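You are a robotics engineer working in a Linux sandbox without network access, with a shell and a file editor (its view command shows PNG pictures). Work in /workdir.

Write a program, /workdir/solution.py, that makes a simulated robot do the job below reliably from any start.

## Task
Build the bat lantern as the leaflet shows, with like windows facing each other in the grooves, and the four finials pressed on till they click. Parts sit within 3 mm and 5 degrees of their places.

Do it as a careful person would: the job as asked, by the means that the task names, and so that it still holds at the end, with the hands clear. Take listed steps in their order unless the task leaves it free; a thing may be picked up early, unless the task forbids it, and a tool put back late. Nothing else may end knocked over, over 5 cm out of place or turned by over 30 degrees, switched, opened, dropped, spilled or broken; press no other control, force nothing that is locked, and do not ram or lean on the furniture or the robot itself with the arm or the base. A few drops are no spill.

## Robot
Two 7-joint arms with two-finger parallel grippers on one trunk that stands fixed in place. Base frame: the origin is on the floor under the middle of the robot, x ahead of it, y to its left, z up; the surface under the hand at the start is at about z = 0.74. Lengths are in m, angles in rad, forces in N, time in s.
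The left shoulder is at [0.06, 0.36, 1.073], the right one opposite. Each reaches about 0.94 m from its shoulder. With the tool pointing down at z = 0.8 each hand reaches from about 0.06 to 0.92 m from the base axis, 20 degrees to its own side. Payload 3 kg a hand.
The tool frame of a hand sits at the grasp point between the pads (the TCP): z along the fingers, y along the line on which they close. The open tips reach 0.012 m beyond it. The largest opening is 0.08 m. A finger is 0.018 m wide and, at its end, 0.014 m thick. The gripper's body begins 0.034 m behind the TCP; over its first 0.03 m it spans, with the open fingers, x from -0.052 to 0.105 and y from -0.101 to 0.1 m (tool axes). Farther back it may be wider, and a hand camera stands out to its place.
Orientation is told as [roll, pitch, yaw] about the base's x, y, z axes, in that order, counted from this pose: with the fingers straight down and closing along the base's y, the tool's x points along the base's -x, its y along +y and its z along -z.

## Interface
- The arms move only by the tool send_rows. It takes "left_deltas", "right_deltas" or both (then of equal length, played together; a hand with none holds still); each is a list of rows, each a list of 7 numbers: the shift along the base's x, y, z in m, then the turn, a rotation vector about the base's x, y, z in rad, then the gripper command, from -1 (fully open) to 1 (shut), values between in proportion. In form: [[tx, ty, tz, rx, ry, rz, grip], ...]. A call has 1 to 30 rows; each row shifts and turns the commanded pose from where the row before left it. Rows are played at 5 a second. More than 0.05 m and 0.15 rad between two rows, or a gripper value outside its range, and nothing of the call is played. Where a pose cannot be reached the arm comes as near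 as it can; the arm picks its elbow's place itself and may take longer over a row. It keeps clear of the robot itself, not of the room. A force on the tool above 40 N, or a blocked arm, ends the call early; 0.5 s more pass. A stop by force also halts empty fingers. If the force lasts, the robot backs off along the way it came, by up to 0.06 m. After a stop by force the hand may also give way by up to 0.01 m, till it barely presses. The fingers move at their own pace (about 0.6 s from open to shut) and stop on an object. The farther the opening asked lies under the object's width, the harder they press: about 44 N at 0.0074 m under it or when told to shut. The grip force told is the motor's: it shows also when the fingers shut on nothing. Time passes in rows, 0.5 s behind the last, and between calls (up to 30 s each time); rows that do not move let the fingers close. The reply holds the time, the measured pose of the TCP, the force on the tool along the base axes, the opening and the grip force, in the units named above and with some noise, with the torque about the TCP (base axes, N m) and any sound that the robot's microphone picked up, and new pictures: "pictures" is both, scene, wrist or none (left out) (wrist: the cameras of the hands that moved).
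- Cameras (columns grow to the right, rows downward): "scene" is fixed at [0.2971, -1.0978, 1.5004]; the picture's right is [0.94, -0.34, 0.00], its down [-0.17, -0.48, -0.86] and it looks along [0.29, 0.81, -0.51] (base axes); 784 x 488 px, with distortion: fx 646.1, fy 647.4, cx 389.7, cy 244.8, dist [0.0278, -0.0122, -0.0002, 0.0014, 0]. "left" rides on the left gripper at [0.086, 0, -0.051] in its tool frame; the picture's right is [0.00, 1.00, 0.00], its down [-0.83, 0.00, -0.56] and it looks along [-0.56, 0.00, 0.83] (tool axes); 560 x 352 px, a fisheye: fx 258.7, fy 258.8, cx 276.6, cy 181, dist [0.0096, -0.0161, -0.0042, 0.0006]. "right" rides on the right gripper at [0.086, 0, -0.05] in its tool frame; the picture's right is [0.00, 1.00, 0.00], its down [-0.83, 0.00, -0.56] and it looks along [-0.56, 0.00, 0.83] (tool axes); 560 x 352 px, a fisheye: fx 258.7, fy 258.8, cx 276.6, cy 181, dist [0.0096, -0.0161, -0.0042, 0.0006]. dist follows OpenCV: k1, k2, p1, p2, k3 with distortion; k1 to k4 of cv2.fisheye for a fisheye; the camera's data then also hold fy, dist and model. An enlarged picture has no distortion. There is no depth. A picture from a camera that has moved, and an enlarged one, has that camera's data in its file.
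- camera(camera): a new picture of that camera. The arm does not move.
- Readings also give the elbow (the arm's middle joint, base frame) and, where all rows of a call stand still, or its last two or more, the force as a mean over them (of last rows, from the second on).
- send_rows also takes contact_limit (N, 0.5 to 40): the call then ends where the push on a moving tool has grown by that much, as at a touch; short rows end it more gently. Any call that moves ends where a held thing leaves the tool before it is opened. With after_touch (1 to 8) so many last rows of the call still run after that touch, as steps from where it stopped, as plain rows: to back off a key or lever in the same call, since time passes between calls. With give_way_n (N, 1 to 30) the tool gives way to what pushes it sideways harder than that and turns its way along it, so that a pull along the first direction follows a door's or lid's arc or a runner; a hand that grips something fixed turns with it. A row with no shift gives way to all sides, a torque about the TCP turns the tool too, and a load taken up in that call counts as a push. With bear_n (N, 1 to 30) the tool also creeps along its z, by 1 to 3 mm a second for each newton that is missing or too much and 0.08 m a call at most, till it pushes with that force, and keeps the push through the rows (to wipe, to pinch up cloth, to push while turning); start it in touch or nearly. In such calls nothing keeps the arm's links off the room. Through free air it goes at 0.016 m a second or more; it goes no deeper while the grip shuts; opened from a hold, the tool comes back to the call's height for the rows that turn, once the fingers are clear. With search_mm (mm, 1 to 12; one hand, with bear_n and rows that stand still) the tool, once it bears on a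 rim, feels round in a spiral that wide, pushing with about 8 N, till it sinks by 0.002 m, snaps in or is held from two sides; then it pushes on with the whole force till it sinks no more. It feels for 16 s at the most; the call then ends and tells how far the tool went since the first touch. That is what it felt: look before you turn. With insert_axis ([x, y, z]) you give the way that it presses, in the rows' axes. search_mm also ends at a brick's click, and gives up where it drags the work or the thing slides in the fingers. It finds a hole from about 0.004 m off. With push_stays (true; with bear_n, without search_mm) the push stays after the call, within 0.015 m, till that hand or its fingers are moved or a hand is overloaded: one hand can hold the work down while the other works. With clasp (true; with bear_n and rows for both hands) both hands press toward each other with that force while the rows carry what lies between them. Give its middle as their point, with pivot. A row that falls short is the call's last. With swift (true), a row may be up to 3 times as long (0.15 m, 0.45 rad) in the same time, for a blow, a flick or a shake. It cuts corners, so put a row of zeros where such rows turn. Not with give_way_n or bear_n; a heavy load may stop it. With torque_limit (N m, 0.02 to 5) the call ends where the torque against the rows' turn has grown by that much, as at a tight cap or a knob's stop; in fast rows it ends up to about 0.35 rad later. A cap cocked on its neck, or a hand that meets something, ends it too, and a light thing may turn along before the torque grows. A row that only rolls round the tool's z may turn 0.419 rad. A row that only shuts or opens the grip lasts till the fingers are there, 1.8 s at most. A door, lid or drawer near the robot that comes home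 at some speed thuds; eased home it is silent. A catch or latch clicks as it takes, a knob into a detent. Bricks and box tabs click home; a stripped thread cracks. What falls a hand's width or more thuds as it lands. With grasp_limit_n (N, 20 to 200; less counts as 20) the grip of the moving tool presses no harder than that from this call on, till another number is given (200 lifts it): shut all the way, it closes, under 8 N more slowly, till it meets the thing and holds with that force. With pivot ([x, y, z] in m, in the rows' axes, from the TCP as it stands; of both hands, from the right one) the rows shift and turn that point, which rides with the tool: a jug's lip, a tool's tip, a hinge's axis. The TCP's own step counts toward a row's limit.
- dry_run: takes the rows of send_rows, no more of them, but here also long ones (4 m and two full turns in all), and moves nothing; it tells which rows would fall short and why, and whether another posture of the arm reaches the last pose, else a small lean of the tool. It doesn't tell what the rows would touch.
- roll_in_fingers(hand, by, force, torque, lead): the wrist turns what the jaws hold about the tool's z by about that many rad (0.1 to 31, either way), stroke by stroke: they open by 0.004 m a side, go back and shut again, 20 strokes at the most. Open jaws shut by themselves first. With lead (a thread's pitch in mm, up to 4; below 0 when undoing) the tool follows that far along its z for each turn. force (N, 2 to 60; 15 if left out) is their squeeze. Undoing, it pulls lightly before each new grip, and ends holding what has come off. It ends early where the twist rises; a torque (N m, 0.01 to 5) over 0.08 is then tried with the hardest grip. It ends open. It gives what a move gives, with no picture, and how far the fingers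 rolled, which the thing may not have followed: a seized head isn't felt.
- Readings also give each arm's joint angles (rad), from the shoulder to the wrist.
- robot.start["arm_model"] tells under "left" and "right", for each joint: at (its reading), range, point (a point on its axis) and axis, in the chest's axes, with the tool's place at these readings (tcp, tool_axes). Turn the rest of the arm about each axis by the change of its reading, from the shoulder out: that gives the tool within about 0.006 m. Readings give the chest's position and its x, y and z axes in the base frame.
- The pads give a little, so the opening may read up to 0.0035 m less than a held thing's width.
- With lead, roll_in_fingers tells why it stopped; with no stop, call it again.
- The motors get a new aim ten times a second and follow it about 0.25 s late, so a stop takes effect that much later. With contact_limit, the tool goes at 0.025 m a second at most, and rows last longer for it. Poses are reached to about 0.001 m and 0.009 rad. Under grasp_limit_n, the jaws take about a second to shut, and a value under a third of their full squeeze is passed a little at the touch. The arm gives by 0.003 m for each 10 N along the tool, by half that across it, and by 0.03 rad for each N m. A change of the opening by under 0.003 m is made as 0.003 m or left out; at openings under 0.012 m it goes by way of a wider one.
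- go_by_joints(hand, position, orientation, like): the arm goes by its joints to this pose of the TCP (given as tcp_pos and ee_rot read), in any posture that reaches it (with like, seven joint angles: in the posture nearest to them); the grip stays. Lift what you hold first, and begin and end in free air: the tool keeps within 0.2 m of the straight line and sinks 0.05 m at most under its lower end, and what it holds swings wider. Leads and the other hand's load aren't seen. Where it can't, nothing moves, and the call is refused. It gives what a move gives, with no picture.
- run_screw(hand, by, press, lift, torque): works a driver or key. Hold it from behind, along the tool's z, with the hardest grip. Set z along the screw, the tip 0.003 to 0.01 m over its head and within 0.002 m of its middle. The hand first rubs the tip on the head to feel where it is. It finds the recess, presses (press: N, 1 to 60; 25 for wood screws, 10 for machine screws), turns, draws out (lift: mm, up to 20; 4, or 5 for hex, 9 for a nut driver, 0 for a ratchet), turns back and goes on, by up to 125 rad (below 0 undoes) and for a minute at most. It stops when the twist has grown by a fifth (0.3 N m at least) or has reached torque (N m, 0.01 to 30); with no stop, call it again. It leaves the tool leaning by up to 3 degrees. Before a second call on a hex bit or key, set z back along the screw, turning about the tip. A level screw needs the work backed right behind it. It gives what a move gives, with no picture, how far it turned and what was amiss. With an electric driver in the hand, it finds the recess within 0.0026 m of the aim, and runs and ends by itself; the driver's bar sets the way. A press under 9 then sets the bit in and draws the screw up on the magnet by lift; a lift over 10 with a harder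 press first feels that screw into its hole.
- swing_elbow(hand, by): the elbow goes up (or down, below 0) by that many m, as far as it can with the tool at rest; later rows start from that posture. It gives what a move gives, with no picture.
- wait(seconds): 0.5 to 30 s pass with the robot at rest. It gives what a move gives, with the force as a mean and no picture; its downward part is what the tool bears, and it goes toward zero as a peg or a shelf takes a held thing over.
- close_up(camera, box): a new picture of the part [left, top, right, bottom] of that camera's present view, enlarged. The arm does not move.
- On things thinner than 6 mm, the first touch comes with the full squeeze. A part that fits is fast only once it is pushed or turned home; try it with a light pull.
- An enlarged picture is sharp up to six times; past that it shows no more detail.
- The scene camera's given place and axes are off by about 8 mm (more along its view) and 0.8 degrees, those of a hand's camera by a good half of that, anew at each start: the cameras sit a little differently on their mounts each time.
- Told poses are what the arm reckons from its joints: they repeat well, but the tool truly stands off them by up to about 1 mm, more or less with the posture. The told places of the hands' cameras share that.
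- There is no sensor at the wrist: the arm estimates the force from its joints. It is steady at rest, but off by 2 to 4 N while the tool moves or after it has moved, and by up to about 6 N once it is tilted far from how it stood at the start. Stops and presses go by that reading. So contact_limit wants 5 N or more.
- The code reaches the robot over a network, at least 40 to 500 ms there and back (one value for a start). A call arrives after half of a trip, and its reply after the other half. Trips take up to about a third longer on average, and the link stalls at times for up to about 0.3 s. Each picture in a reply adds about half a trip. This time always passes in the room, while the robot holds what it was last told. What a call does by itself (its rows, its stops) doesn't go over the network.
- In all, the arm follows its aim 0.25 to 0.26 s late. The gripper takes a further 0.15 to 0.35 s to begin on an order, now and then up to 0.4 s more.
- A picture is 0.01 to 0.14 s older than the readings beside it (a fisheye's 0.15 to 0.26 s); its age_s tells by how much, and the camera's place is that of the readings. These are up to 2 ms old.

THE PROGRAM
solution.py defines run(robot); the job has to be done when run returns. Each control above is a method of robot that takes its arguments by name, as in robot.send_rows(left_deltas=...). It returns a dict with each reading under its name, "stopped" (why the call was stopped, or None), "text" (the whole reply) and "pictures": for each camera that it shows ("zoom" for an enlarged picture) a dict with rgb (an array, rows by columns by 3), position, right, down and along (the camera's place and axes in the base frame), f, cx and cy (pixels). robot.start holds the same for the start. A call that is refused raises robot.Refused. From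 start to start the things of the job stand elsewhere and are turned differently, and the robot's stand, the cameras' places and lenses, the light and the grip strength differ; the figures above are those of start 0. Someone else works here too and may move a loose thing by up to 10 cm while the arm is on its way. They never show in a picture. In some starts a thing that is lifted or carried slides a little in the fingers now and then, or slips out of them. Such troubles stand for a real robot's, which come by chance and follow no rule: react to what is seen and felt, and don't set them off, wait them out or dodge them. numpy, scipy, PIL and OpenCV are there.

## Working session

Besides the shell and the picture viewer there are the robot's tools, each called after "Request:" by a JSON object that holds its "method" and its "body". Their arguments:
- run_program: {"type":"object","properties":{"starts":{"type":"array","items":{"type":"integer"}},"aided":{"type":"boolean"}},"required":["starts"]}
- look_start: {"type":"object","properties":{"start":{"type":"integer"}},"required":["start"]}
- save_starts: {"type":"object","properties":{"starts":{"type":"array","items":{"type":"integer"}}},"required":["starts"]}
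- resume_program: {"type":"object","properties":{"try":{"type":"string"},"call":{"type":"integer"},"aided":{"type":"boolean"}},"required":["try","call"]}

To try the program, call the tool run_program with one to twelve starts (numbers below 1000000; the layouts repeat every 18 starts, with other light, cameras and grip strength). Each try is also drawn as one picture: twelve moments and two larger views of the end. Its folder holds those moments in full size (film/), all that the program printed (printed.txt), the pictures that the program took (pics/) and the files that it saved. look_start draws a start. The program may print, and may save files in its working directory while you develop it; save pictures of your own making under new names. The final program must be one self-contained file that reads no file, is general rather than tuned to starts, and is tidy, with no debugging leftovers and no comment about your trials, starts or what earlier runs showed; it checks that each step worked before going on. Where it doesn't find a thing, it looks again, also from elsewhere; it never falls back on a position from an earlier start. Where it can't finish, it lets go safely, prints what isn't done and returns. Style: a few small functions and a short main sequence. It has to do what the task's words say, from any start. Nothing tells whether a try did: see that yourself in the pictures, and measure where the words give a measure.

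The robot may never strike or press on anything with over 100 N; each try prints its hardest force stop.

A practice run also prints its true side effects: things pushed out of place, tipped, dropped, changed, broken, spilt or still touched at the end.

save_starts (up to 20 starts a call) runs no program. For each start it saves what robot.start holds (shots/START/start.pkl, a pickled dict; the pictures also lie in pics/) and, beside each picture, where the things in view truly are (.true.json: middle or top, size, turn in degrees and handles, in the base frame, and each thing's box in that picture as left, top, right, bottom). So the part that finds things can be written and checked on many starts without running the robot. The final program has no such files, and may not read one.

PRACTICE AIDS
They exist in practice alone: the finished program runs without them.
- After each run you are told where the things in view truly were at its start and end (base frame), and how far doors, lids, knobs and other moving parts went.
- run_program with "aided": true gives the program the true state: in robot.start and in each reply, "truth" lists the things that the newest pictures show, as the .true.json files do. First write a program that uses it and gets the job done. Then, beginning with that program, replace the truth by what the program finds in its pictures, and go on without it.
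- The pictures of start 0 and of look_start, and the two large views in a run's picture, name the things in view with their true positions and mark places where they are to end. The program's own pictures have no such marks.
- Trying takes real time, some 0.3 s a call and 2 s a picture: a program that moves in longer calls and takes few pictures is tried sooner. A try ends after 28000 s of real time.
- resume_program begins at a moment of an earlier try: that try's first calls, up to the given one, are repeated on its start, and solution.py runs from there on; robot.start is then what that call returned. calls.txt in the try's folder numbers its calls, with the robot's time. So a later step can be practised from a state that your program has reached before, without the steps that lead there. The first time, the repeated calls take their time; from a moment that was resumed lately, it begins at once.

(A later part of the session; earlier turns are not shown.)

Request:
{"method": "run_program", "body": {"starts": [91,92,94,95,96,97,98,99,100,101,102,111]}}

```text
start 91: the program ran to its end; ended at 1155 s after 535 calls; force stops 0; side effects: none; picture: runs/028_start91/film.png
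truly, at the start (base frame, m): lantern base middle [0.66, -0.08, 0.754], turned -90.0 degrees; pillar candle middle [0.683, 0.043, 0.775], turned 108.0 degrees; grooved post middle [0.65, 0.155, 0.804], turned -90.0 degrees; bat window middle [0.699, -0.23, 0.791], turned -90.0 degrees; grooved post middle [0.65, 0.085, 0.804], turned -90.0 degrees; bat window middle [0.769, -0.23, 0.791], turned -90.0 degrees; grooved post middle [0.725, 0.155, 0.804], turned -90.0 degrees; star window middle [0.699, -0.34, 0.791], turned -90.0 degrees; grooved post middle [0.725, 0.085, 0.804], turned -90.0 degrees; star window middle [0.769, -0.34, 0.791], turned -90.0 degrees; top frame middle [0.6, -0.23, 0.758], turned -90.0 degrees; lantern roof middle [0.526, -0.382, 0.771], turned -5.0 degrees; finial middle [0.705, 0.24, 0.753], turned 38.0 degrees; finial middle [0.648, 0.221, 0.753], turned -49.0 degrees; finial middle [0.505, -0.094, 0.747], turned 125.0 degrees; finial middle [0.776, -0.121, 0.753], turned -59.0 degrees
truly, at the end (base frame, m): lantern base middle [0.661, -0.079, 0.754], turned -90.0 degrees; pillar candle middle [0.66, -0.08, 0.785], turned 29.0 degrees; grooved post middle [0.621, -0.119, 0.811], turned -90.0 degrees; bat window middle [0.701, -0.079, 0.807], turned -90.0 degrees; grooved post middle [0.701, -0.119, 0.811], turned -91.0 degrees; bat window middle [0.621, -0.079, 0.807], turned -90.0 degrees; grooved post middle [0.62, -0.039, 0.811], turned -89.0 degrees; star window middle [0.66, -0.039, 0.807], turned -180.0 degrees; grooved post middle [0.7, -0.039, 0.811], turned 179.0 degrees; star window middle [0.661, -0.119, 0.807], turned -180.0 degrees; top frame middle [0.661, -0.079, 0.857], turned -90.0 degrees; lantern roof middle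 [0.66, -0.079, 0.879], turned 0.0 degrees; finial middle [0.62, -0.039, 0.871], turned 51.0 degrees; finial middle [0.621, -0.119, 0.871], turned 81.0 degrees; finial middle [0.701, -0.119, 0.871], turned -168.0 degrees; finial middle [0.7, -0.039, 0.871], turned 6.0 degrees
the fingers met something beside the finial
the fingers met something beside the finial
The lantern is built.

start 92: the program ran to its end; ended at 1962 s after 738 calls; force stops 0; side effects: none; picture: runs/028_start92/film.png
truly, at the start (base frame, m): lantern base middle [0.657, -0.065, 0.754], turned -97.0 degrees; pillar candle middle [0.563, 0.003, 0.775], turned 70.0 degrees; grooved post middle [0.678, 0.169, 0.804], turned -97.0 degrees; bat window middle [0.676, -0.219, 0.791], turned -97.0 degrees; grooved post middle [0.669, 0.1, 0.804], turned -97.0 degrees; bat window middle [0.746, -0.228, 0.791], turned -97.0 degrees; grooved post middle [0.752, 0.16, 0.804], turned -97.0 degrees; star window middle [0.662, -0.328, 0.791], turned -97.0 degrees; grooved post middle [0.743, 0.09, 0.804], turned -97.0 degrees; star window middle [0.732, -0.337, 0.791], turned -97.0 degrees; top frame middle [0.578, -0.206, 0.758], turned -97.0 degrees; lantern roof middle [0.71, -0.44, 0.771], turned 115.0 degrees; finial middle [0.704, 0.056, 0.753], turned 22.0 degrees; finial middle [0.663, 0.018, 0.753], turned -44.0 degrees; finial middle [0.776, 0.022, 0.753], turned 34.0 degrees; finial middle [0.754, -0.156, 0.753], turned 41.0 degrees
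truly, at the end (base frame, m): lantern base middle [0.658, -0.065, 0.754], turned -97.0 degrees; pillar candle middle [0.658, -0.065, 0.785], turned 73.0 degrees; grooved post middle [0.613, -0.1, 0.811], turned -97.0 degrees; bat window middle [0.698, -0.071, 0.807], turned -97.0 degrees; grooved post middle [0.693, -0.11, 0.811], turned -97.0 degrees; bat window middle [0.618, -0.061, 0.807], turned -97.0 degrees; grooved post middle [0.623, -0.021, 0.811], turned -97.0 degrees; star window middle [0.662, -0.026, 0.807], turned 173.0 degrees; grooved post middle [0.703, -0.031, 0.811], turned 173.0 degrees; star window middle [0.653, -0.105, 0.807], turned 173.0 degrees; top frame middle [0.658, -0.066, 0.857], turned -97.0 degrees; lantern roof middle [0.711, -0.441, 0.771], turned 115.0 degrees; finial middle [0.693, -0.11, 0.871], turned -119.0 degrees; finial middle [0.677, -0.002, 0.753], turned 87.0 degrees; finial middle [0.613, -0.101, 0.871], turned 91.0 degrees; finial middle [0.703, -0.03, 0.871], turned 83.0 degrees
the post slipped out of the fingers
the finial slipped out of the fingers
the top frame slipped out of the fingers
there is no way to get at the finial
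there is no way to get at the finial
there is no way to get at the finial
there is no way to get at the finial
there is no way to get at the finial
there is no way to get at the finial
there is no way to get at the finial
there is no way to get at the finial
there is no way to get at the finial
there is no way to get at the finial
there is no way to get at the finial
there is no way to get at the finial
there is no way to get at the finial
there is no way to get at the finial
there is no way to get at the finial
there is no way to get at the finial
there is no way to get at the finial
Not done: finial, roof

start 94: the program ran to its end; ended at 1165 s after 615 calls; force stops 0; side effects: none; picture: runs/028_start94/film.png
truly, at the start (base frame, m): lantern base middle [0.66, -0.08, 0.754], turned -90.0 degrees; pillar candle middle [0.54, 0.054, 0.775], turned 58.0 degrees; grooved post middle [0.65, 0.155, 0.804], turned -90.0 degrees; bat window middle [0.699, -0.23, 0.791], turned -90.0 degrees; grooved post middle [0.65, 0.085, 0.804], turned -90.0 degrees; bat window middle [0.769, -0.23, 0.791], turned -90.0 degrees; grooved post middle [0.725, 0.155, 0.804], turned -90.0 degrees; star window middle [0.699, -0.34, 0.791], turned -90.0 degrees; grooved post middle [0.725, 0.085, 0.804], turned -90.0 degrees; star window middle [0.769, -0.34, 0.791], turned -90.0 degrees; top frame middle [0.6, -0.23, 0.758], turned -90.0 degrees; lantern roof middle [0.638, -0.37, 0.771], turned -172.0 degrees; finial middle [0.812, 0.046, 0.753], turned -37.0 degrees; finial middle [0.685, 0.307, 0.747], turned 111.0 degrees; finial middle [0.528, -0.018, 0.753], turned 54.0 degrees; finial middle [0.703, 0.227, 0.753], turned 18.0 degrees
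truly, at the end (base frame, m): lantern base middle [0.661, -0.077, 0.754], turned -93.0 degrees; grooved post middle [0.618, -0.114, 0.811], turned -93.0 degrees; grooved post middle [0.698, -0.119, 0.811], turned -92.0 degrees; bat window middle [0.62, -0.075, 0.807], turned -94.0 degrees; grooved post middle [0.623, -0.034, 0.811], turned -92.0 degrees; star window middle [0.663, -0.037, 0.807], turned 177.0 degrees; grooved post middle [0.703, -0.039, 0.811], turned 177.0 degrees; star window middle [0.658, -0.117, 0.807], turned 177.0 degrees; top frame middle [0.661, -0.077, 0.857], turned -93.0 degrees; lantern roof middle [0.66, -0.077, 0.879], turned 177.0 degrees; finial middle [0.703, -0.039, 0.871], turned -73.0 degrees; finial middle [0.623, -0.034, 0.871], turned -130.0 degrees; finial middle [0.698, -0.119, 0.871], turned -77.0 degrees; finial middle [0.618, -0.114, 0.871], turned 46.0 degrees
the bat window does not go in
the bat window is not where it was seen
the finial is not where it was seen
the fingers met something beside the finial
The lantern is built.

start 95: the program ran to its end; ended at 1165 s after 535 calls; force stops 0; side effects: none; picture: runs/028_start95/film.png
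truly, at the start (base frame, m): lantern base middle [0.696, 0.019, 0.754], turned -90.0 degrees; pillar candle middle [0.603, 0.396, 0.772], turned 5.0 degrees; grooved post middle [0.686, 0.254, 0.804], turned -90.0 degrees; bat window middle [0.736, -0.131, 0.791], turned -90.0 degrees; grooved post middle [0.686, 0.184, 0.804], turned -90.0 degrees; bat window middle [0.807, -0.131, 0.791], turned -90.0 degrees; grooved post middle [0.761, 0.254, 0.804], turned -90.0 degrees; star window middle [0.736, -0.241, 0.791], turned -90.0 degrees; grooved post middle [0.761, 0.184, 0.804], turned -90.0 degrees; star window middle [0.807, -0.241, 0.791], turned -90.0 degrees; top frame middle [0.637, -0.132, 0.758], turned -90.0 degrees; lantern roof middle [0.64, -0.333, 0.771], turned -54.0 degrees; finial middle [0.797, 0.171, 0.753], turned -49.0 degrees; finial middle [0.603, 0.27, 0.753], turned 61.0 degrees; finial middle [0.792, 0.26, 0.753], turned -59.0 degrees; finial middle [0.669, 0.358, 0.753], turned -7.0 degrees
truly, at the end (base frame, m): lantern base middle [0.699, 0.017, 0.754], turned -90.0 degrees; grooved post middle [0.658, -0.023, 0.811], turned -91.0 degrees; grooved post middle [0.739, -0.024, 0.811], turned -91.0 degrees; bat window middle [0.659, 0.017, 0.807], turned -91.0 degrees; grooved post middle [0.659, 0.057, 0.811], turned -91.0 degrees; star window middle [0.699, 0.057, 0.807], turned 180.0 degrees; grooved post middle [0.739, 0.056, 0.811], turned 180.0 degrees; star window middle [0.699, -0.023, 0.807], turned 179.0 degrees; top frame middle [0.699, 0.017, 0.857], turned -91.0 degrees; lantern roof middle [0.699, 0.017, 0.879], turned -91.0 degrees; finial middle [0.658, -0.023, 0.871], turned -15.0 degrees; finial middle [0.739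, 0.056, 0.871], turned -14.0 degrees; finial middle [0.659, 0.057, 0.871], turned 76.0 degrees; finial middle [0.739, -0.024, 0.871], turned 44.0 degrees
the finial has moved
the finial is not between the fingers
The lantern is built.

start 96: the program ran to its end; ended at 1456 s after 798 calls; force stops 0; side effects: none; picture: runs/028_start96/film.png
truly, at the start (base frame, m): lantern base middle [0.626, 0.048, 0.754], turned -93.0 degrees; pillar candle middle [0.683, 0.339, 0.775], turned -109.0 degrees; grooved post middle [0.626, 0.283, 0.804], turned -93.0 degrees; bat window middle [0.658, -0.104, 0.791], turned -93.0 degrees; grooved post middle [0.623, 0.213, 0.804], turned -93.0 degrees; bat window middle [0.728, -0.107, 0.791], turned -93.0 degrees; grooved post middle [0.701, 0.28, 0.804], turned -93.0 degrees; star window middle [0.653, -0.214, 0.791], turned -93.0 degrees; grooved post middle [0.698, 0.21, 0.804], turned -93.0 degrees; star window middle [0.723, -0.217, 0.791], turned -93.0 degrees; top frame middle [0.559, -0.099, 0.758], turned -93.0 degrees; lantern roof middle [0.513, -0.221, 0.771], turned -110.0 degrees; finial middle [0.547, 0.038, 0.753], turned 48.0 degrees; finial middle [0.748, 0.276, 0.753], turned -108.0 degrees; finial middle [0.512, 0.041, 0.753], turned -44.0 degrees; finial middle [0.594, 0.358, 0.753], turned 4.0 degrees
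truly, at the end (base frame, m): lantern base middle [0.626, 0.048, 0.754], turned -93.0 degrees; pillar candle middle [0.626, 0.048, 0.785], turned -32.0 degrees; grooved post middle [0.584, 0.01, 0.811], turned -93.0 degrees; bat window middle [0.666, 0.046, 0.807], turned -93.0 degrees; grooved post middle [0.664, 0.006, 0.811], turned -93.0 degrees; bat window middle [0.586, 0.05, 0.807], turned -93.0 degrees; grooved post middle [0.588, 0.09, 0.811], turned -94.0 degrees; star window middle [0.628, 0.088, 0.807], turned 178.0 degrees; grooved post middle [0.668, 0.086, 0.811], turned 177.0 degrees; star window middle [0.624, 0.008, 0.807], turned 177.0 degrees; top frame middle [0.626, 0.048, 0.857], turned -92.0 degrees; lantern roof middle [0.513, -0.221, 0.771], turned -110.0 degrees; finial middle [0.664, 0.006, 0.871], turned 68.0 degrees; finial middle [0.748, 0.274, 0.753], turned -88.0 degrees; finial middle [0.668, 0.086, 0.871], turned -56.0 degrees; finial middle [0.584, 0.01, 0.871], turned -80.0 degrees
the finial is not where it was seen
the finial is not where it was seen
the finial is not where it was seen
the finial is not where it was seen
the finial is not where it was seen
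the finial is not where it was seen
the finial has moved
the finial is not where it was seen
what was found is not the finial
the finial is not where it was seen
the finial is not where it was seen
the finial is not where it was seen
the finial is not where it was seen
the finial is not where it was seen
the finial has moved
the finial is not where it was seen
the finial is not where it was seen
the finial is not where it was seen
what was found is not the finial
the finial is not where it was seen
the finial is not where it was seen
the finial is not where it was seen
Not done: finial, roof

start 97: the program ran to its end; ended at 1138 s after 480 calls; force stops 0; side effects: none; picture: runs/028_start97/film.png
truly, at the start (base frame, m): lantern base middle [0.654, -0.01, 0.754], turned -87.0 degrees; pillar candle middle [0.651, 0.101, 0.775], turned -6.0 degrees; grooved post middle [0.633, 0.224, 0.804], turned -87.0 degrees; bat window middle [0.702, -0.158, 0.791], turned -87.0 degrees; grooved post middle [0.636, 0.154, 0.804], turned -87.0 degrees; bat window middle [0.772, -0.154, 0.791], turned -87.0 degrees; grooved post middle [0.708, 0.228, 0.804], turned -87.0 degrees; star window middle [0.707, -0.268, 0.791], turned -87.0 degrees; grooved post middle [0.711, 0.158, 0.804], turned -87.0 degrees; star window middle [0.775, -0.264, 0.791], turned -87.0 degrees; top frame middle [0.601, -0.163, 0.758], turned -87.0 degrees; lantern roof middle [0.671, -0.374, 0.771], turned -126.0 degrees; finial middle [0.687, 0.272, 0.753], turned 72.0 degrees; finial middle [0.735, 0.085, 0.753], turned -1.0 degrees; finial middle [0.672, 0.324, 0.753], turned -45.0 degrees; finial middle [0.764, 0.309, 0.753], turned 13.0 degrees
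truly, at the end (base frame, m): lantern base middle [0.656, -0.009, 0.754], turned -88.0 degrees; grooved post middle [0.617, -0.051, 0.811], turned -88.0 degrees; grooved post middle [0.697, -0.048, 0.811], turned -88.0 degrees; bat window middle [0.616, -0.011, 0.807], turned -88.0 degrees; grooved post middle [0.615, 0.029, 0.811], turned -88.0 degrees; star window middle [0.654, 0.031, 0.807], turned -178.0 degrees; grooved post middle [0.694, 0.032, 0.811], turned -178.0 degrees; star window middle [0.657, -0.049, 0.807], turned -178.0 degrees; top frame middle [0.656, -0.009, 0.857], turned -88.0 degrees; lantern roof middle [0.656, -0.009, 0.879], turned -178.0 degrees; finial middle [0.694, 0.032, 0.871], turned 13.0 degrees; finial middle [0.697, -0.048, 0.871], turned 13.0 degrees; finial middle [0.615, 0.029, 0.871], turned 20.0 degrees; finial middle [0.617, -0.051, 0.871], turned 68.0 degrees
the finial is not where it was seen
The lantern is built.

start 98: the program ran to its end; ended at 1058 s after 532 calls; force stops 0; side effects: none; picture: runs/028_start98/film.png
truly, at the start (base frame, m): lantern base middle [0.634, 0.028, 0.754], turned -88.0 degrees; pillar candle middle [0.731, 0.084, 0.775], turned 73.0 degrees; grooved post middle [0.616, 0.262, 0.804], turned -88.0 degrees; bat window middle [0.679, -0.121, 0.791], turned -88.0 degrees; grooved post middle [0.618, 0.192, 0.804], turned -88.0 degrees; bat window middle [0.749, -0.118, 0.791], turned -88.0 degrees; grooved post middle [0.691, 0.265, 0.804], turned -88.0 degrees; star window middle [0.683, -0.231, 0.791], turned -88.0 degrees; grooved post middle [0.693, 0.195, 0.804], turned -88.0 degrees; star window middle [0.753, -0.228, 0.791], turned -88.0 degrees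; top frame middle [0.58, -0.124, 0.758], turned -88.0 degrees; lantern roof middle [0.529, -0.263, 0.771], turned 163.0 degrees; finial middle [0.772, 0.277, 0.753], turned -28.0 degrees; finial middle [0.648, 0.149, 0.753], turned -3.0 degrees; finial middle [0.531, -0.049, 0.753], turned -26.0 degrees; finial middle [0.537, 0.307, 0.753], turned 51.0 degrees
truly, at the end (base frame, m): lantern base middle [0.631, 0.027, 0.754], turned -87.0 degrees; grooved post middle [0.594, -0.015, 0.811], turned -86.0 degrees; bat window middle [0.671, 0.029, 0.807], turned -87.0 degrees; grooved post middle [0.674, -0.011, 0.811], turned -86.0 degrees; bat window middle [0.591, 0.024, 0.807], turned -87.0 degrees; grooved post middle [0.589, 0.065, 0.811], turned -87.0 degrees; star window middle [0.629, 0.067, 0.807], turned -177.0 degrees; grooved post middle [0.669, 0.069, 0.811], turned -176.0 degrees; star window middle [0.633, -0.013, 0.807], turned -177.0 degrees; top frame middle [0.631, 0.027, 0.857], turned -86.0 degrees; lantern roof middle [0.632, 0.027, 0.88], turned 94.0 degrees; finial middle [0.589, 0.065, 0.871], turned -15.0 degrees; finial middle [0.674, -0.011, 0.871], turned -15.0 degrees; finial middle [0.669, 0.07, 0.871], turned 85.0 degrees; finial middle [0.593, -0.015, 0.871], turned -14.0 degrees
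the finial is not where it was seen
the finial did not stay where it was put
The lantern is built.

start 99: the program ran to its end; ended at 1466 s after 742 calls; force stops 0; side effects: none; picture: runs/028_start99/film.png
truly, at the start (base frame, m): lantern base middle [0.589, -0.114, 0.754], turned -97.0 degrees; pillar candle middle [0.704, 0.199, 0.775], turned 176.0 degrees; grooved post middle [0.606, 0.121, 0.804], turned -97.0 degrees; bat window middle [0.611, -0.267, 0.791], turned -97.0 degrees; grooved post middle [0.598, 0.051, 0.804], turned -97.0 degrees; bat window middle [0.681, -0.275, 0.791], turned -97.0 degrees; grooved post middle [0.681, 0.112, 0.804], turned -97.0 degrees; star window middle [0.598, -0.376, 0.791], turned -97.0 degrees; grooved post middle [0.673, 0.043, 0.804], turned -97.0 degrees; star window middle [0.668, -0.385, 0.791], turned -97.0 degrees; top frame middle [0.513, -0.256, 0.758], turned -97.0 degrees; lantern roof middle [0.401, -0.354, 0.769], turned 79.0 degrees; finial middle [0.517, -0.008, 0.753], turned -72.0 degrees; finial middle [0.762, 0.098, 0.753], turned -23.0 degrees; finial middle [0.667, -0.167, 0.753], turned -56.0 degrees; finial middle [0.645, 0.237, 0.753], turned 13.0 degrees
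truly, at the end (base frame, m): lantern base middle [0.59, -0.113, 0.754], turned -97.0 degrees; pillar candle middle [0.591, -0.112, 0.785], turned 137.0 degrees; grooved post middle [0.546, -0.148, 0.811], turned -97.0 degrees; bat window middle [0.629, -0.118, 0.807], turned -97.0 degrees; grooved post middle [0.625, -0.157, 0.811], turned -97.0 degrees; bat window middle [0.55, -0.108, 0.807], turned -97.0 degrees; grooved post middle [0.555, -0.068, 0.811], turned -97.0 degrees; star window middle [0.595, -0.073, 0.807], turned -7.0 degrees; grooved post middle [0.635, -0.078, 0.811], turned -7.0 degrees; star window middle [0.586, -0.153, 0.807], turned 173.0 degrees; top frame middle [0.591, -0.113, 0.857], turned 173.0 degrees; lantern roof middle [0.59, -0.113, 0.879], turned 83.0 degrees; finial middle [0.625, -0.157, 0.871], turned -15.0 degrees; finial middle [0.546, -0.148, 0.871], turned 96.0 degrees; finial middle [0.635, -0.078, 0.871], turned -32.0 degrees; finial middle [0.555, -0.068, 0.871], turned -17.0 degrees
the candle slipped out of the fingers
the star window slipped out of the fingers
The lantern is built.

start 100: the program ran to its end; ended at 1037 s after 530 calls; force stops 0; side effects: none; picture: runs/028_start100/film.png
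truly, at the start (base frame, m): lantern base middle [0.66, -0.03, 0.754], turned -90.0 degrees; pillar candle middle [0.767, -0.003, 0.775], turned -21.0 degrees; grooved post middle [0.65, 0.205, 0.804], turned -90.0 degrees; bat window middle [0.699, -0.18, 0.791], turned -90.0 degrees; grooved post middle [0.65, 0.135, 0.804], turned -90.0 degrees; bat window middle [0.77, -0.18, 0.791], turned -90.0 degrees; grooved post middle [0.725, 0.205, 0.804], turned -90.0 degrees; star window middle [0.699, -0.29, 0.791], turned -90.0 degrees; grooved post middle [0.725, 0.135, 0.804], turned -90.0 degrees; star window middle [0.77, -0.29, 0.791], turned -90.0 degrees; top frame middle [0.6, -0.18, 0.758], turned -90.0 degrees; lantern roof middle [0.556, -0.307, 0.771], turned 160.0 degrees; finial middle [0.504, 0.181, 0.747], turned 126.0 degrees; finial middle [0.668, 0.081, 0.753], turned 33.0 degrees; finial middle [0.762, 0.188, 0.753], turned -34.0 degrees; finial middle [0.579, -0.077, 0.753], turned 44.0 degrees
truly, at the end (base frame, m): lantern base middle [0.659, -0.026, 0.754], turned -92.0 degrees; grooved post middle [0.618, -0.065, 0.811], turned -90.0 degrees; bat window middle [0.699, -0.028, 0.807], turned -92.0 degrees; grooved post middle [0.698, -0.068, 0.811], turned -92.0 degrees; bat window middle [0.619, -0.025, 0.807], turned -92.0 degrees; grooved post middle [0.62, 0.015, 0.811], turned -91.0 degrees; star window middle [0.66, 0.014, 0.807], turned 178.0 degrees; grooved post middle [0.7, 0.013, 0.811], turned 179.0 degrees; star window middle [0.657, -0.066, 0.807], turned 178.0 degrees; top frame middle [0.659, -0.026, 0.857], turned -92.0 degrees; lantern roof middle [0.659, -0.026, 0.88], turned 88.0 degrees; finial middle [0.617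, -0.065, 0.871], turned -112.0 degrees; finial middle [0.7, 0.013, 0.871], turned -104.0 degrees; finial middle [0.62, 0.015, 0.871], turned 6.0 degrees; finial middle [0.698, -0.068, 0.871], turned 51.0 degrees
the finial is not where it was seen
The lantern is built.

start 101: the program ran to its end; ended at 1569 s after 887 calls; force stops 0; side effects: none; picture: runs/028_start101/film.png
truly, at the start (base frame, m): lantern base middle [0.731, -0.053, 0.754], turned -93.0 degrees; pillar candle middle [0.611, 0.089, 0.775], turned -84.0 degrees; grooved post middle [0.734, 0.183, 0.804], turned -93.0 degrees; bat window middle [0.762, -0.205, 0.791], turned -93.0 degrees; grooved post middle [0.73, 0.113, 0.804], turned -93.0 degrees; bat window middle [0.832, -0.208, 0.791], turned -93.0 degrees; grooved post middle [0.809, 0.178, 0.804], turned -93.0 degrees; star window middle [0.756, -0.314, 0.791], turned -93.0 degrees; grooved post middle [0.805, 0.109, 0.804], turned -93.0 degrees; star window middle [0.826, -0.318, 0.791], turned -93.0 degrees; top frame middle [0.663, -0.199, 0.758], turned -93.0 degrees; lantern roof middle [0.724, -0.43, 0.77], turned 42.0 degrees; finial middle [0.772, 0.026, 0.753], turned -34.0 degrees; finial middle [0.831, 0.285, 0.753], turned 1.0 degrees; finial middle [0.833, -0.01, 0.753], turned -69.0 degrees; finial middle [0.681, 0.233, 0.753], turned -63.0 degrees
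truly, at the end (base frame, m): lantern base middle [0.734, -0.051, 0.754], turned -94.0 degrees; pillar candle middle [0.734, -0.051, 0.785], turned -99.0 degrees; grooved post middle [0.691, -0.087, 0.811], turned -95.0 degrees; bat window middle [0.774, -0.054, 0.807], turned -94.0 degrees; grooved post middle [0.771, -0.094, 0.811], turned -94.0 degrees; bat window middle [0.694, -0.047, 0.807], turned -94.0 degrees; grooved post middle [0.697, -0.008, 0.811], turned -95.0 degrees; star window middle [0.737, -0.01, 0.807], turned 176.0 degrees; grooved post middle [0.777, -0.014, 0.811], turned -94.0 degrees; star window middle [0.731, -0.091, 0.807], turned 176.0 degrees; top frame middle [0.734, -0.051, 0.857], turned -94.0 degrees; lantern roof middle [0.724, -0.43, 0.77], turned 42.0 degrees; finial middle [0.777, -0.014, 0.871], turned -36.0 degrees; finial middle [0.691, -0.087, 0.871], turned 143.0 degrees; finial middle [0.771, -0.094, 0.871], turned -165.0 degrees; finial middle [0.682, 0.231, 0.753], turned -60.0 degrees
the finial slipped out of the fingers
the finial did not stay where it was put
the finial is not where it was seen
the fingers met something beside the finial
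the fingers met something beside the finial
the fingers met something beside the finial
the fingers met something beside the finial
the fingers met something beside the finial
the finial is not where it was seen
the fingers met something beside the finial
the finial is not where it was seen
the fingers met something beside the finial
the finial is not where it was seen
the fingers met something beside the finial
the fingers met something beside the finial
the fingers met something beside the finial
the fingers met something beside the finial
the finial is not where it was seen
the finial is not where it was seen
the finial is not where it was seen
the finial is not where it was seen
the fingers met something beside the finial
Not done: finial, roof

start 102: the program ran to its end; ended at 980 s after 494 calls; force stops 0; side effects: none; picture: runs/028_start102/film.png
truly, at the start (base frame, m): lantern base middle [0.671, -0.012, 0.754], turned -90.0 degrees; pillar candle middle [0.57, 0.145, 0.775], turned -144.0 degrees; grooved post middle [0.659, 0.223, 0.804], turned -90.0 degrees; bat window middle [0.71, -0.162, 0.791], turned -90.0 degrees; grooved post middle [0.66, 0.153, 0.804], turned -90.0 degrees; bat window middle [0.781, -0.162, 0.791], turned -90.0 degrees; grooved post middle [0.734, 0.223, 0.804], turned -90.0 degrees; star window middle [0.711, -0.272, 0.791], turned -90.0 degrees; grooved post middle [0.735, 0.153, 0.804], turned -90.0 degrees; star window middle [0.781, -0.272, 0.791], turned -90.0 degrees; top frame middle [0.611, -0.163, 0.758], turned -90.0 degrees; lantern roof middle [0.617, -0.377, 0.771], turned -139.0 degrees; finial middle [0.77, 0.031, 0.753], turned -56.0 degrees; finial middle [0.64, 0.277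, 0.753], turned -42.0 degrees; finial middle [0.801, 0.092, 0.753], turned -41.0 degrees; finial middle [0.731, 0.071, 0.753], turned -53.0 degrees
truly, at the end (base frame, m): lantern base middle [0.672, -0.012, 0.754], turned -89.0 degrees; pillar candle middle [0.673, -0.011, 0.785], turned -154.0 degrees; grooved post middle [0.633, -0.052, 0.811], turned -89.0 degrees; bat window middle [0.712, -0.011, 0.807], turned -89.0 degrees; grooved post middle [0.713, -0.051, 0.811], turned -89.0 degrees; bat window middle [0.632, -0.012, 0.807], turned -90.0 degrees; grooved post middle [0.632, 0.028, 0.811], turned -89.0 degrees; star window middle [0.672, 0.029, 0.807], turned -179.0 degrees; grooved post middle [0.712, 0.029, 0.811], turned -179.0 degrees; star window middle [0.672, -0.051, 0.807], turned -179.0 degrees; top frame middle [0.672, -0.011, 0.857], turned -90.0 degrees; lantern roof middle [0.673, -0.011, 0.88], turned -180.0 degrees; finial middle [0.712, 0.029, 0.871], turned 113.0 degrees; finial middle [0.632, 0.028, 0.871], turned 84.0 degrees; finial middle [0.633, -0.052, 0.871], turned 75.0 degrees; finial middle [0.713, -0.051, 0.871], turned 64.0 degrees
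the finial is not where it was seen
The lantern is built.

start 111: the program ran to its end; ended at 1031 s after 478 calls; force stops 0; side effects: none; picture: runs/028_start111/film.png
truly, at the start (base frame, m): lantern base middle [0.76, 0.07, 0.754], turned -90.0 degrees; pillar candle middle [0.871, 0.336, 0.775], turned 145.0 degrees; grooved post middle [0.75, 0.305, 0.804], turned -90.0 degrees; bat window middle [0.799, -0.08, 0.791], turned -90.0 degrees; grooved post middle [0.75, 0.235, 0.804], turned -90.0 degrees; bat window middle [0.869, -0.08, 0.791], turned -90.0 degrees; grooved post middle [0.825, 0.305, 0.804], turned -90.0 degrees; star window middle [0.799, -0.19, 0.791], turned -90.0 degrees; grooved post middle [0.825, 0.235, 0.804], turned -90.0 degrees; star window middle [0.869, -0.19, 0.791], turned -90.0 degrees; top frame middle [0.7, -0.08, 0.758], turned -90.0 degrees; lantern roof middle [0.803, -0.288, 0.771], turned -126.0 degrees; finial middle [0.817, 0.272, 0.753], turned 58.0 degrees; finial middle [0.61, 0.277, 0.747], turned 103.0 degrees; finial middle [0.642, 0.339, 0.753], turned 7.0 degrees; finial middle [0.772, 0.27, 0.753], turned 23.0 degrees
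truly, at the end (base frame, m): lantern base middle [0.761, 0.067, 0.754], turned -90.0 degrees; pillar candle middle [0.761, 0.067, 0.785], turned 156.0 degrees; grooved post middle [0.721, 0.027, 0.811], turned -90.0 degrees; bat window middle [0.801, 0.067, 0.807], turned -90.0 degrees; grooved post middle [0.801, 0.028, 0.811], turned -90.0 degrees; bat window middle [0.721, 0.067, 0.807], turned -90.0 degrees; grooved post middle [0.72, 0.107, 0.811], turned -90.0 degrees; star window middle [0.76, 0.107, 0.807], turned -180.0 degrees; grooved post middle [0.8, 0.108, 0.811], turned -90.0 degrees; star window middle [0.761, 0.027, 0.807], turned 0.0 degrees; top frame middle [0.761, 0.068, 0.857], turned -89.0 degrees; lantern roof middle [0.761, 0.068, 0.879], turned -89.0 degrees; finial middle [0.801, 0.028, 0.871], turned -10.0 degrees; finial middle [0.8, 0.108, 0.871], turned 83.0 degrees; finial middle [0.72, 0.107, 0.871], turned -62.0 degrees; finial middle [0.721, 0.027, 0.871], turned -100.0 degrees
The lantern is built.
```

```bash
cd /workdir; grep -v SHORT runs/028_start96/log.txt | grep -n -E "FINIAL|finial" | cut -c1-220 | head -90
```

```text
48:  79.5 search ['finial', 'finial', 'finial', 'finial']
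50:  85.7    rest13#42 FINIAL sh 0.88 (0.92/161 0.75/266) moved [0.0, 0.0, 0.0] [0.0, 0.0, 0.0] at [539.7, 44.9, 753.1] rpy[10.0, 89.0, -36.1] 
52:  85.7    rest13#44 FINIAL sh 0.81 (0.82/250 0.77/164) moved [0.0, 0.0, 0.0] [0.0, 0.0, 0.0] at [504.4, 32.1, 753.0] rpy[-59.9, 87.6, -11.1] 
54:  99.5    rest13#46 FINIAL sh 0.78 (0.81/247 0.68/241) moved [0.0, 0.0, 0.0] [0.0, 0.0, 0.0] at [594.7, 347.5, 753.2] rpy[76.8, 86.2, 174.3] 
56:  99.5    rest13#48 FINIAL sh 0.87 (0.88/97 -) moved [0.0, 0.0, 0.0] [0.0, 0.0, 0.0] at [741.1, 276.7, 747.2] rpy[5.0, 14.0, -5.4] 
58:  99.5 advance =========== finial #11 try 1 call 58
59:  99.5   -> plan_for finial w23 right 13/0>59/0 aside cost 27.0 goal [421.0, -25.0, 747.0]
60: 116.2    nof#49 FINIAL sh 0.58 (0.59/248) moved [-0.39, 0.52, 0.92] [0.63, -2.18, -0.56] at [539.3, 45.4, 754.2] rpy[64.3, 87.6, 17.7] 
64: 129.2    nof#51 FINIAL sh 0.63 (0.57/226 0.83/63) moved [-0.01, -0.33, 0.82] [0.08, -0.4, 1.1] at [420.1, -24.8, 778.2] rpy[-88.9, -89.6, -90.1] 
66: 138.8    nof#52 FINIAL sh 0.59 (0.59/245) moved [-3.07, 3.53, 0.77] [-0.31, -0.98, -0.52] at [417.7, -21.3, 748.1] rpy[17.4, -89.0, 162.1] 
255: 584.1 advance =========== finial #11 try 2 call 302
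256: 584.1   -> plan_for finial w15 right 179/-30>90/45 aside cost 13.2 goal [426.0, -142.0, 742.0]
257: 594.5    nof#144 FINIAL sh 0.80 (0.80/168) moved [0.08, -1.41, 1.08] [-2.56, -0.98, 0.58] at [418.1, -22.0, 748.4] rpy[71.0, -87.0, 109.1] 
262: 611.0    nof#146 FINIAL sh 0.74 (0.74/106 -) moved [-0.04, 0.37, 4.12] [-0.43, -1.62, -0.22] at [424.5, -142.9, 775.7] rpy[-1.5, -14.6, 90.4] 
265: 621.3    nof#147 FINIAL sh 0.83 (0.83/162) moved [-0.73, 0.32, 0.93] [-0.5, 0.09, 2.99] at [425.5, -141.5, 740.8] rpy[0.1, 0.3, 93.0] 
266: 621.3 advance =========== finial #11 try 3 call 320
267: 621.3   -> plan_for finial w15 left -27/0>-32/0 seat cost 4.2 goal [664.0, 6.0, 859.0]
268: 635.4    nof#148 FINIAL sh 0.78 (0.77/186) moved [1.12, 1.51, 0.42] [0.19, -0.35, -1.24] at [426.6, -139.9, 740.3] rpy[-0.3, 0.2, 91.8] 
273: 649.4    nof#151 FINIAL sh 0.90 (0.90/121 -) moved [0.33, -0.29, 0.54] [0.71, 1.49, -0.08] at [664.2, 5.2, 894.3] rpy[-0.3, 1.6, -32.9] 
283: 665.7    nof#155 FINIAL sh 0.85 (0.71/178 0.97/168) moved [0.07, -0.31, 0.34] [-0.78, 0.84, -0.01] at [663.8, 6.6, 860.6] rpy[-0.8, 0.8, -2.8] 
285: 665.7 advance =========== finial #12 try 1 call 339
286: 665.7   -> plan_for finial w23 left -11/-2>-60/0 aside cost 24.7 goal [423.0, 15.0, 747.0]
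287: 674.0    nof#156 FINIAL sh 0.59 (0.59/248) moved [1.22, -0.53, 0.64] [-1.2, -1.22, 0.29] at [505.6, 31.5, 754.0] rpy[-91.6, 86.2, -42.5] 
291: 687.6    nof#158 FINIAL sh 0.60 (0.52/228 0.89/55) moved [-0.43, 0.93, 1.0] [-7.43, -4.16, -0.18] at [422.2, 16.1, 778.7] rpy[60.8, -81.5, 119.3] 
293: 698.1    nof#159 FINIAL sh 0.58 (0.58/248) moved [0.04, 1.92, 0.74] [0.12, -0.69, 1.23] at [422.7, 17.1, 748.1] rpy[-9.2, -89.3, -169.6] 
294: 698.1 advance =========== finial #12 try 2 call 356
295: 698.1   -> plan_for finial w15 left -178/-30>-90/44 aside cost 13.2 goal [439.0, 132.0, 742.0]
296: 706.6    nof#160 FINIAL sh 0.76 (0.76/167) moved [0.03, -0.64, -0.01] [-3.67, 1.34, -0.32] at [422.9, 15.9, 747.3] rpy[111.7, -86.2, 69.2] 
300: 722.6    nof#162 FINIAL sh 0.81 (0.83/146 -) moved [0.57, -1.97, 1.23] [-0.25, 0.0, -0.31] at [439.6, 130.4, 773.0] rpy[0.1, -15.4, -90.3] 
302: 732.4    nof#163 FINIAL sh 0.87 (0.87/162) moved [0.01, -2.32, 0.89] [-0.64, 0.14, -1.86] at [439.2, 129.8, 740.7] rpy[-0.1, -0.8, -91.9] 
303: 732.4 advance =========== finial #12 try 3 call 373
304: 732.4   -> plan_for finial w15 right 28/0>57/0 seat cost 4.3 goal [668.0, 86.0, 860.0]
305: 748.0    nof#164 FINIAL sh 0.81 (0.81/184) moved [-0.71, -0.09, 1.15] [0.21, 1.08, -1.08] at [438.4, 129.6, 741.1] rpy[-1.2, -0.6, -92.9] 
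310: 762.0    nof#167 FINIAL sh 0.90 (0.92/113 0.77/18) moved [0.13, 0.08, 0.63] [-0.91, 0.54, 0.04] at [667.2, 87.7, 895.2] rpy[0.3, 1.0, 57.5] 
320: 779.7    nof#171 FINIAL sh 0.83 (0.76/178 0.92/168) moved [-0.05, -0.16, 0.13] [-1.34, -0.47, -1.88] at [667.7, 85.7, 860.7] rpy[-1.3, -0.6, -4.8] 
322: 779.7 advance =========== finial #13 try 1 call 393
323: 779.7   -> plan_for finial w15 left -80/-30>-90/45 aside cost 13.2 goal [439.0, 132.0, 742.0]
324: 792.9    nof#172 FINIAL sh 0.86 (0.85/167) moved [1.78, -0.04, 0.15] [-1.36, 1.73, -1.5] at [596.5, 347.5, 753.5] rpy[101.8, 84.3, -162.3] 
328: 808.7    nof#174 FINIAL sh 0.83 (0.84/117 -) moved [-0.18, 0.72, 0.89] [2.52, -1.92, 0.64] at [439.1, 131.9, 772.3] rpy[1.7, -12.7, -89.7] 
330: 819.1    nof#175 FINIAL sh 0.85 (0.85/162) moved [-0.48, -1.2, 1.63] [-0.56, 0.17, -2.81] at [438.7, 131.0, 741.5] rpy[-0.2, -0.7, -92.8] 
331: 819.1 advance =========== finial #13 try 2 call 411
332: 819.1   -> plan_for finial w15 right 27/0>26/0 seat cost 4.1 goal [584.0, 10.0, 860.0]
333: 834.2    nof#176 FINIAL sh 0.83 (0.81/185) moved [0.16, 0.16, 0.64] [0.51, 0.53, -1.66] at [438.8, 130.9, 740.6] rpy[-0.7, -0.3, -94.5] 
338: 849.0    nof#179 FINIAL sh 0.83 (0.81/111 -) moved [0.14, -0.06, 0.97] [0.24, -0.84, -0.03] at [582.6, 11.1, 895.6] rpy[-0.1, -1.1, 27.1] 
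348: 865.8    nof#183 FINIAL sh 0.87 (0.80/178 0.93/168) moved [-0.07, -0.44, 0.22] [-0.84, 1.22, -1.14] at [583.8, 9.8, 860.5] rpy[-0.9, 1.2, -4.1] 
350: 865.8 advance =========== finial #14 try 1 call 432
351: 865.8   -> plan_for finial w15 left -5/14>-33/0 seat cost 3.7 goal [588.0, 90.0, 860.0]
352: 879.9    nof#184 FINIAL sh 0.42 (0.42/182) moved [1.96, -1.3, -0.63] [-2.53, -1.98, 4.23] at [742.6, 275.3, 747.1] rpy[2.5, 11.9, -1.7] 
353: 879.9 PRINT the finial is not where it was seen
354: 885.5 advance =========== finial #14 try 2 call 438
355: 885.5 search ['finial']
357: 888.6    rest1#186 FINIAL sh 0.83 (0.81/168 -) moved [0.0, 0.0, 0.0] [0.0, 0.0, 0.0] at [739.6, 273.9, 748.3] rpy[-7.6, 37.4, -7.5] 
358: 898.3    nof#187 FINIAL sh 0.65 (0.87/169 0.41/178) moved [1.65, -0.2, -4.28] [3.76, 3.77, 4.02] at [740.5, 273.8, 746.2] rpy[-3.1, 41.4, -0.7] 
359: 898.3 advance =========== finial #14 try 3 call 451
360: 898.3   -> plan_for finial w15 left -179/-11>-30/14 aside cost 9.0 goal [442.0, 134.0, 742.0]
361: 905.5    nof#188 FINIAL sh 0.28 (0.28/162) moved [0.18, -1.12, -0.49] [-0.81, 1.7, 0.18] at [738.9, 272.8, 750.3] rpy[-4.3, 43.1, -1.3] 
362: 905.5 PRINT the finial is not where it was seen
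363: 910.9 advance =========== finial #14 try 4 call 456
364: 910.9 search ['finial']
366: 918.5    rest1#190 FINIAL sh 0.89 (0.88/166 -) moved [0.0, 0.0, 0.0] [0.0, 0.0, 0.0] at [739.9, 273.9, 745.7] rpy[-2.1, 44.2, 0.6] 
367: 927.9    nof#191 FINIAL sh 0.59 (0.88/166 0.32/178) moved [0.54, -0.03, -0.4] [0.66, -1.21, 0.13] at [740.5, 273.8, 745.3] rpy[-1.2, 43.0, 1.4] 
368: 927.9 advance =========== finial #14 try 5 call 469
369: 927.9   -> plan_for finial w15 left -177/-13>-30/14 aside cost 9.1 goal [442.0, 134.0, 742.0]
370: 935.0    nof#192 FINIAL sh 0.51 (0.53/162) moved [0.61, 0.54, 0.59] [0.48, 0.69, -3.17] at [741.1, 274.4, 745.9] rpy[-0.6, 43.7, -1.3] 
371: 935.0 PRINT the finial is not where it was seen
372: 940.8 advance =========== finial #14 try 6 call 474
373: 940.8 search ['finial']
375: 948.4    rest1#194 FINIAL sh 0.88 (0.87/166 -) moved [0.0, 0.0, 0.0] [0.0, 0.0, 0.0] at [740.1, 274.0, 745.5] rpy[-2.5, 43.9, 0.3] 
376: 957.7    nof#195 FINIAL sh 0.64 (0.86/166 0.45/178) moved [0.6, -0.24, -0.13] [0.3, -1.82, 0.77] at [740.7, 273.7, 745.4] rpy[-2.1, 42.1, 1.3] 
377: 957.7 advance =========== finial #14 try 7 call 487
378: 957.7   -> plan_for finial w15 left -177/-12>-30/14 aside cost 9.0 goal [442.0, 134.0, 742.0]
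379: 964.9    nof#196 FINIAL sh 0.50 (0.51/162) moved [0.99, -0.03, 0.5] [-1.17, -1.46, -5.23] at [741.7, 273.7, 745.9] rpy[-3.6, 40.6, -4.9] 
380: 964.9 PRINT the finial is not where it was seen
381: 970.3 advance =========== finial #14 try 8 call 492
382: 970.3 search ['finial']
384: 977.9    rest1#198 FINIAL sh 0.88 (0.88/166 -) moved [0.0, 0.0, 0.0] [0.0, 0.0, 0.0] at [740.2, 273.9, 745.8] rpy[-2.4, 43.8, 0.4] 
385: 987.4    nof#199 FINIAL sh 0.63 (0.88/166 0.38/178) moved [0.22, 0.01, -0.18] [0.38, -0.53, 0.35] at [740.4, 274.0, 745.6] rpy[-1.9, 43.3, 1.1] 
386: 987.4 advance =========== finial #14 try 9 call 505
387: 987.4   -> plan_for finial w15 left -177/-13>-30/14 aside cost 9.1 goal [442.0, 134.0, 742.0]
388: 994.4    nof#200 FINIAL sh 0.52 (0.54/162) moved [1.21, -0.04, 0.3] [-1.27, -1.84, -5.15] at [741.6, 273.9, 745.9] rpy[-3.5, 41.4, -5.2] 
389: 994.4 PRINT the finial is not where it was seen
390:1000.0 advance =========== finial #14 try 10 call 510
391:1000.0 search ['finial']
393:1007.4    rest1#202 FINIAL sh 0.89 (0.88/166 -) moved [0.0, 0.0, 0.0] [0.0, 0.0, 0.0] at [740.0, 273.8, 745.7] rpy[-2.2, 43.8, 0.8] 
394:1016.4    nof#203 FINIAL sh 0.57 (0.84/166 0.32/178) moved [0.42, 0.03, -0.7] [0.4, -1.0, 0.07] at [740.4, 273.9, 745.0] rpy[-1.7, 42.8, 1.2] 
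395:1016.4 advance =========== finial #14 try 11 call 523
396:1016.4   -> plan_for finial w15 left -177/-12>-30/14 aside cost 9.0 goal [442.0, 134.0, 742.0]
397:1023.5    nof#204 FINIAL sh 0.50 (0.50/162) moved [0.75, -0.04, 0.61] [0.03, -0.89, -4.04] at [741.1, 273.8, 745.7] rpy[-1.6, 41.9, -2.8] 
398:1023.5 PRINT the finial is not where it was seen
399:1028.9 advance =========== finial #14 try 12 call 528
```

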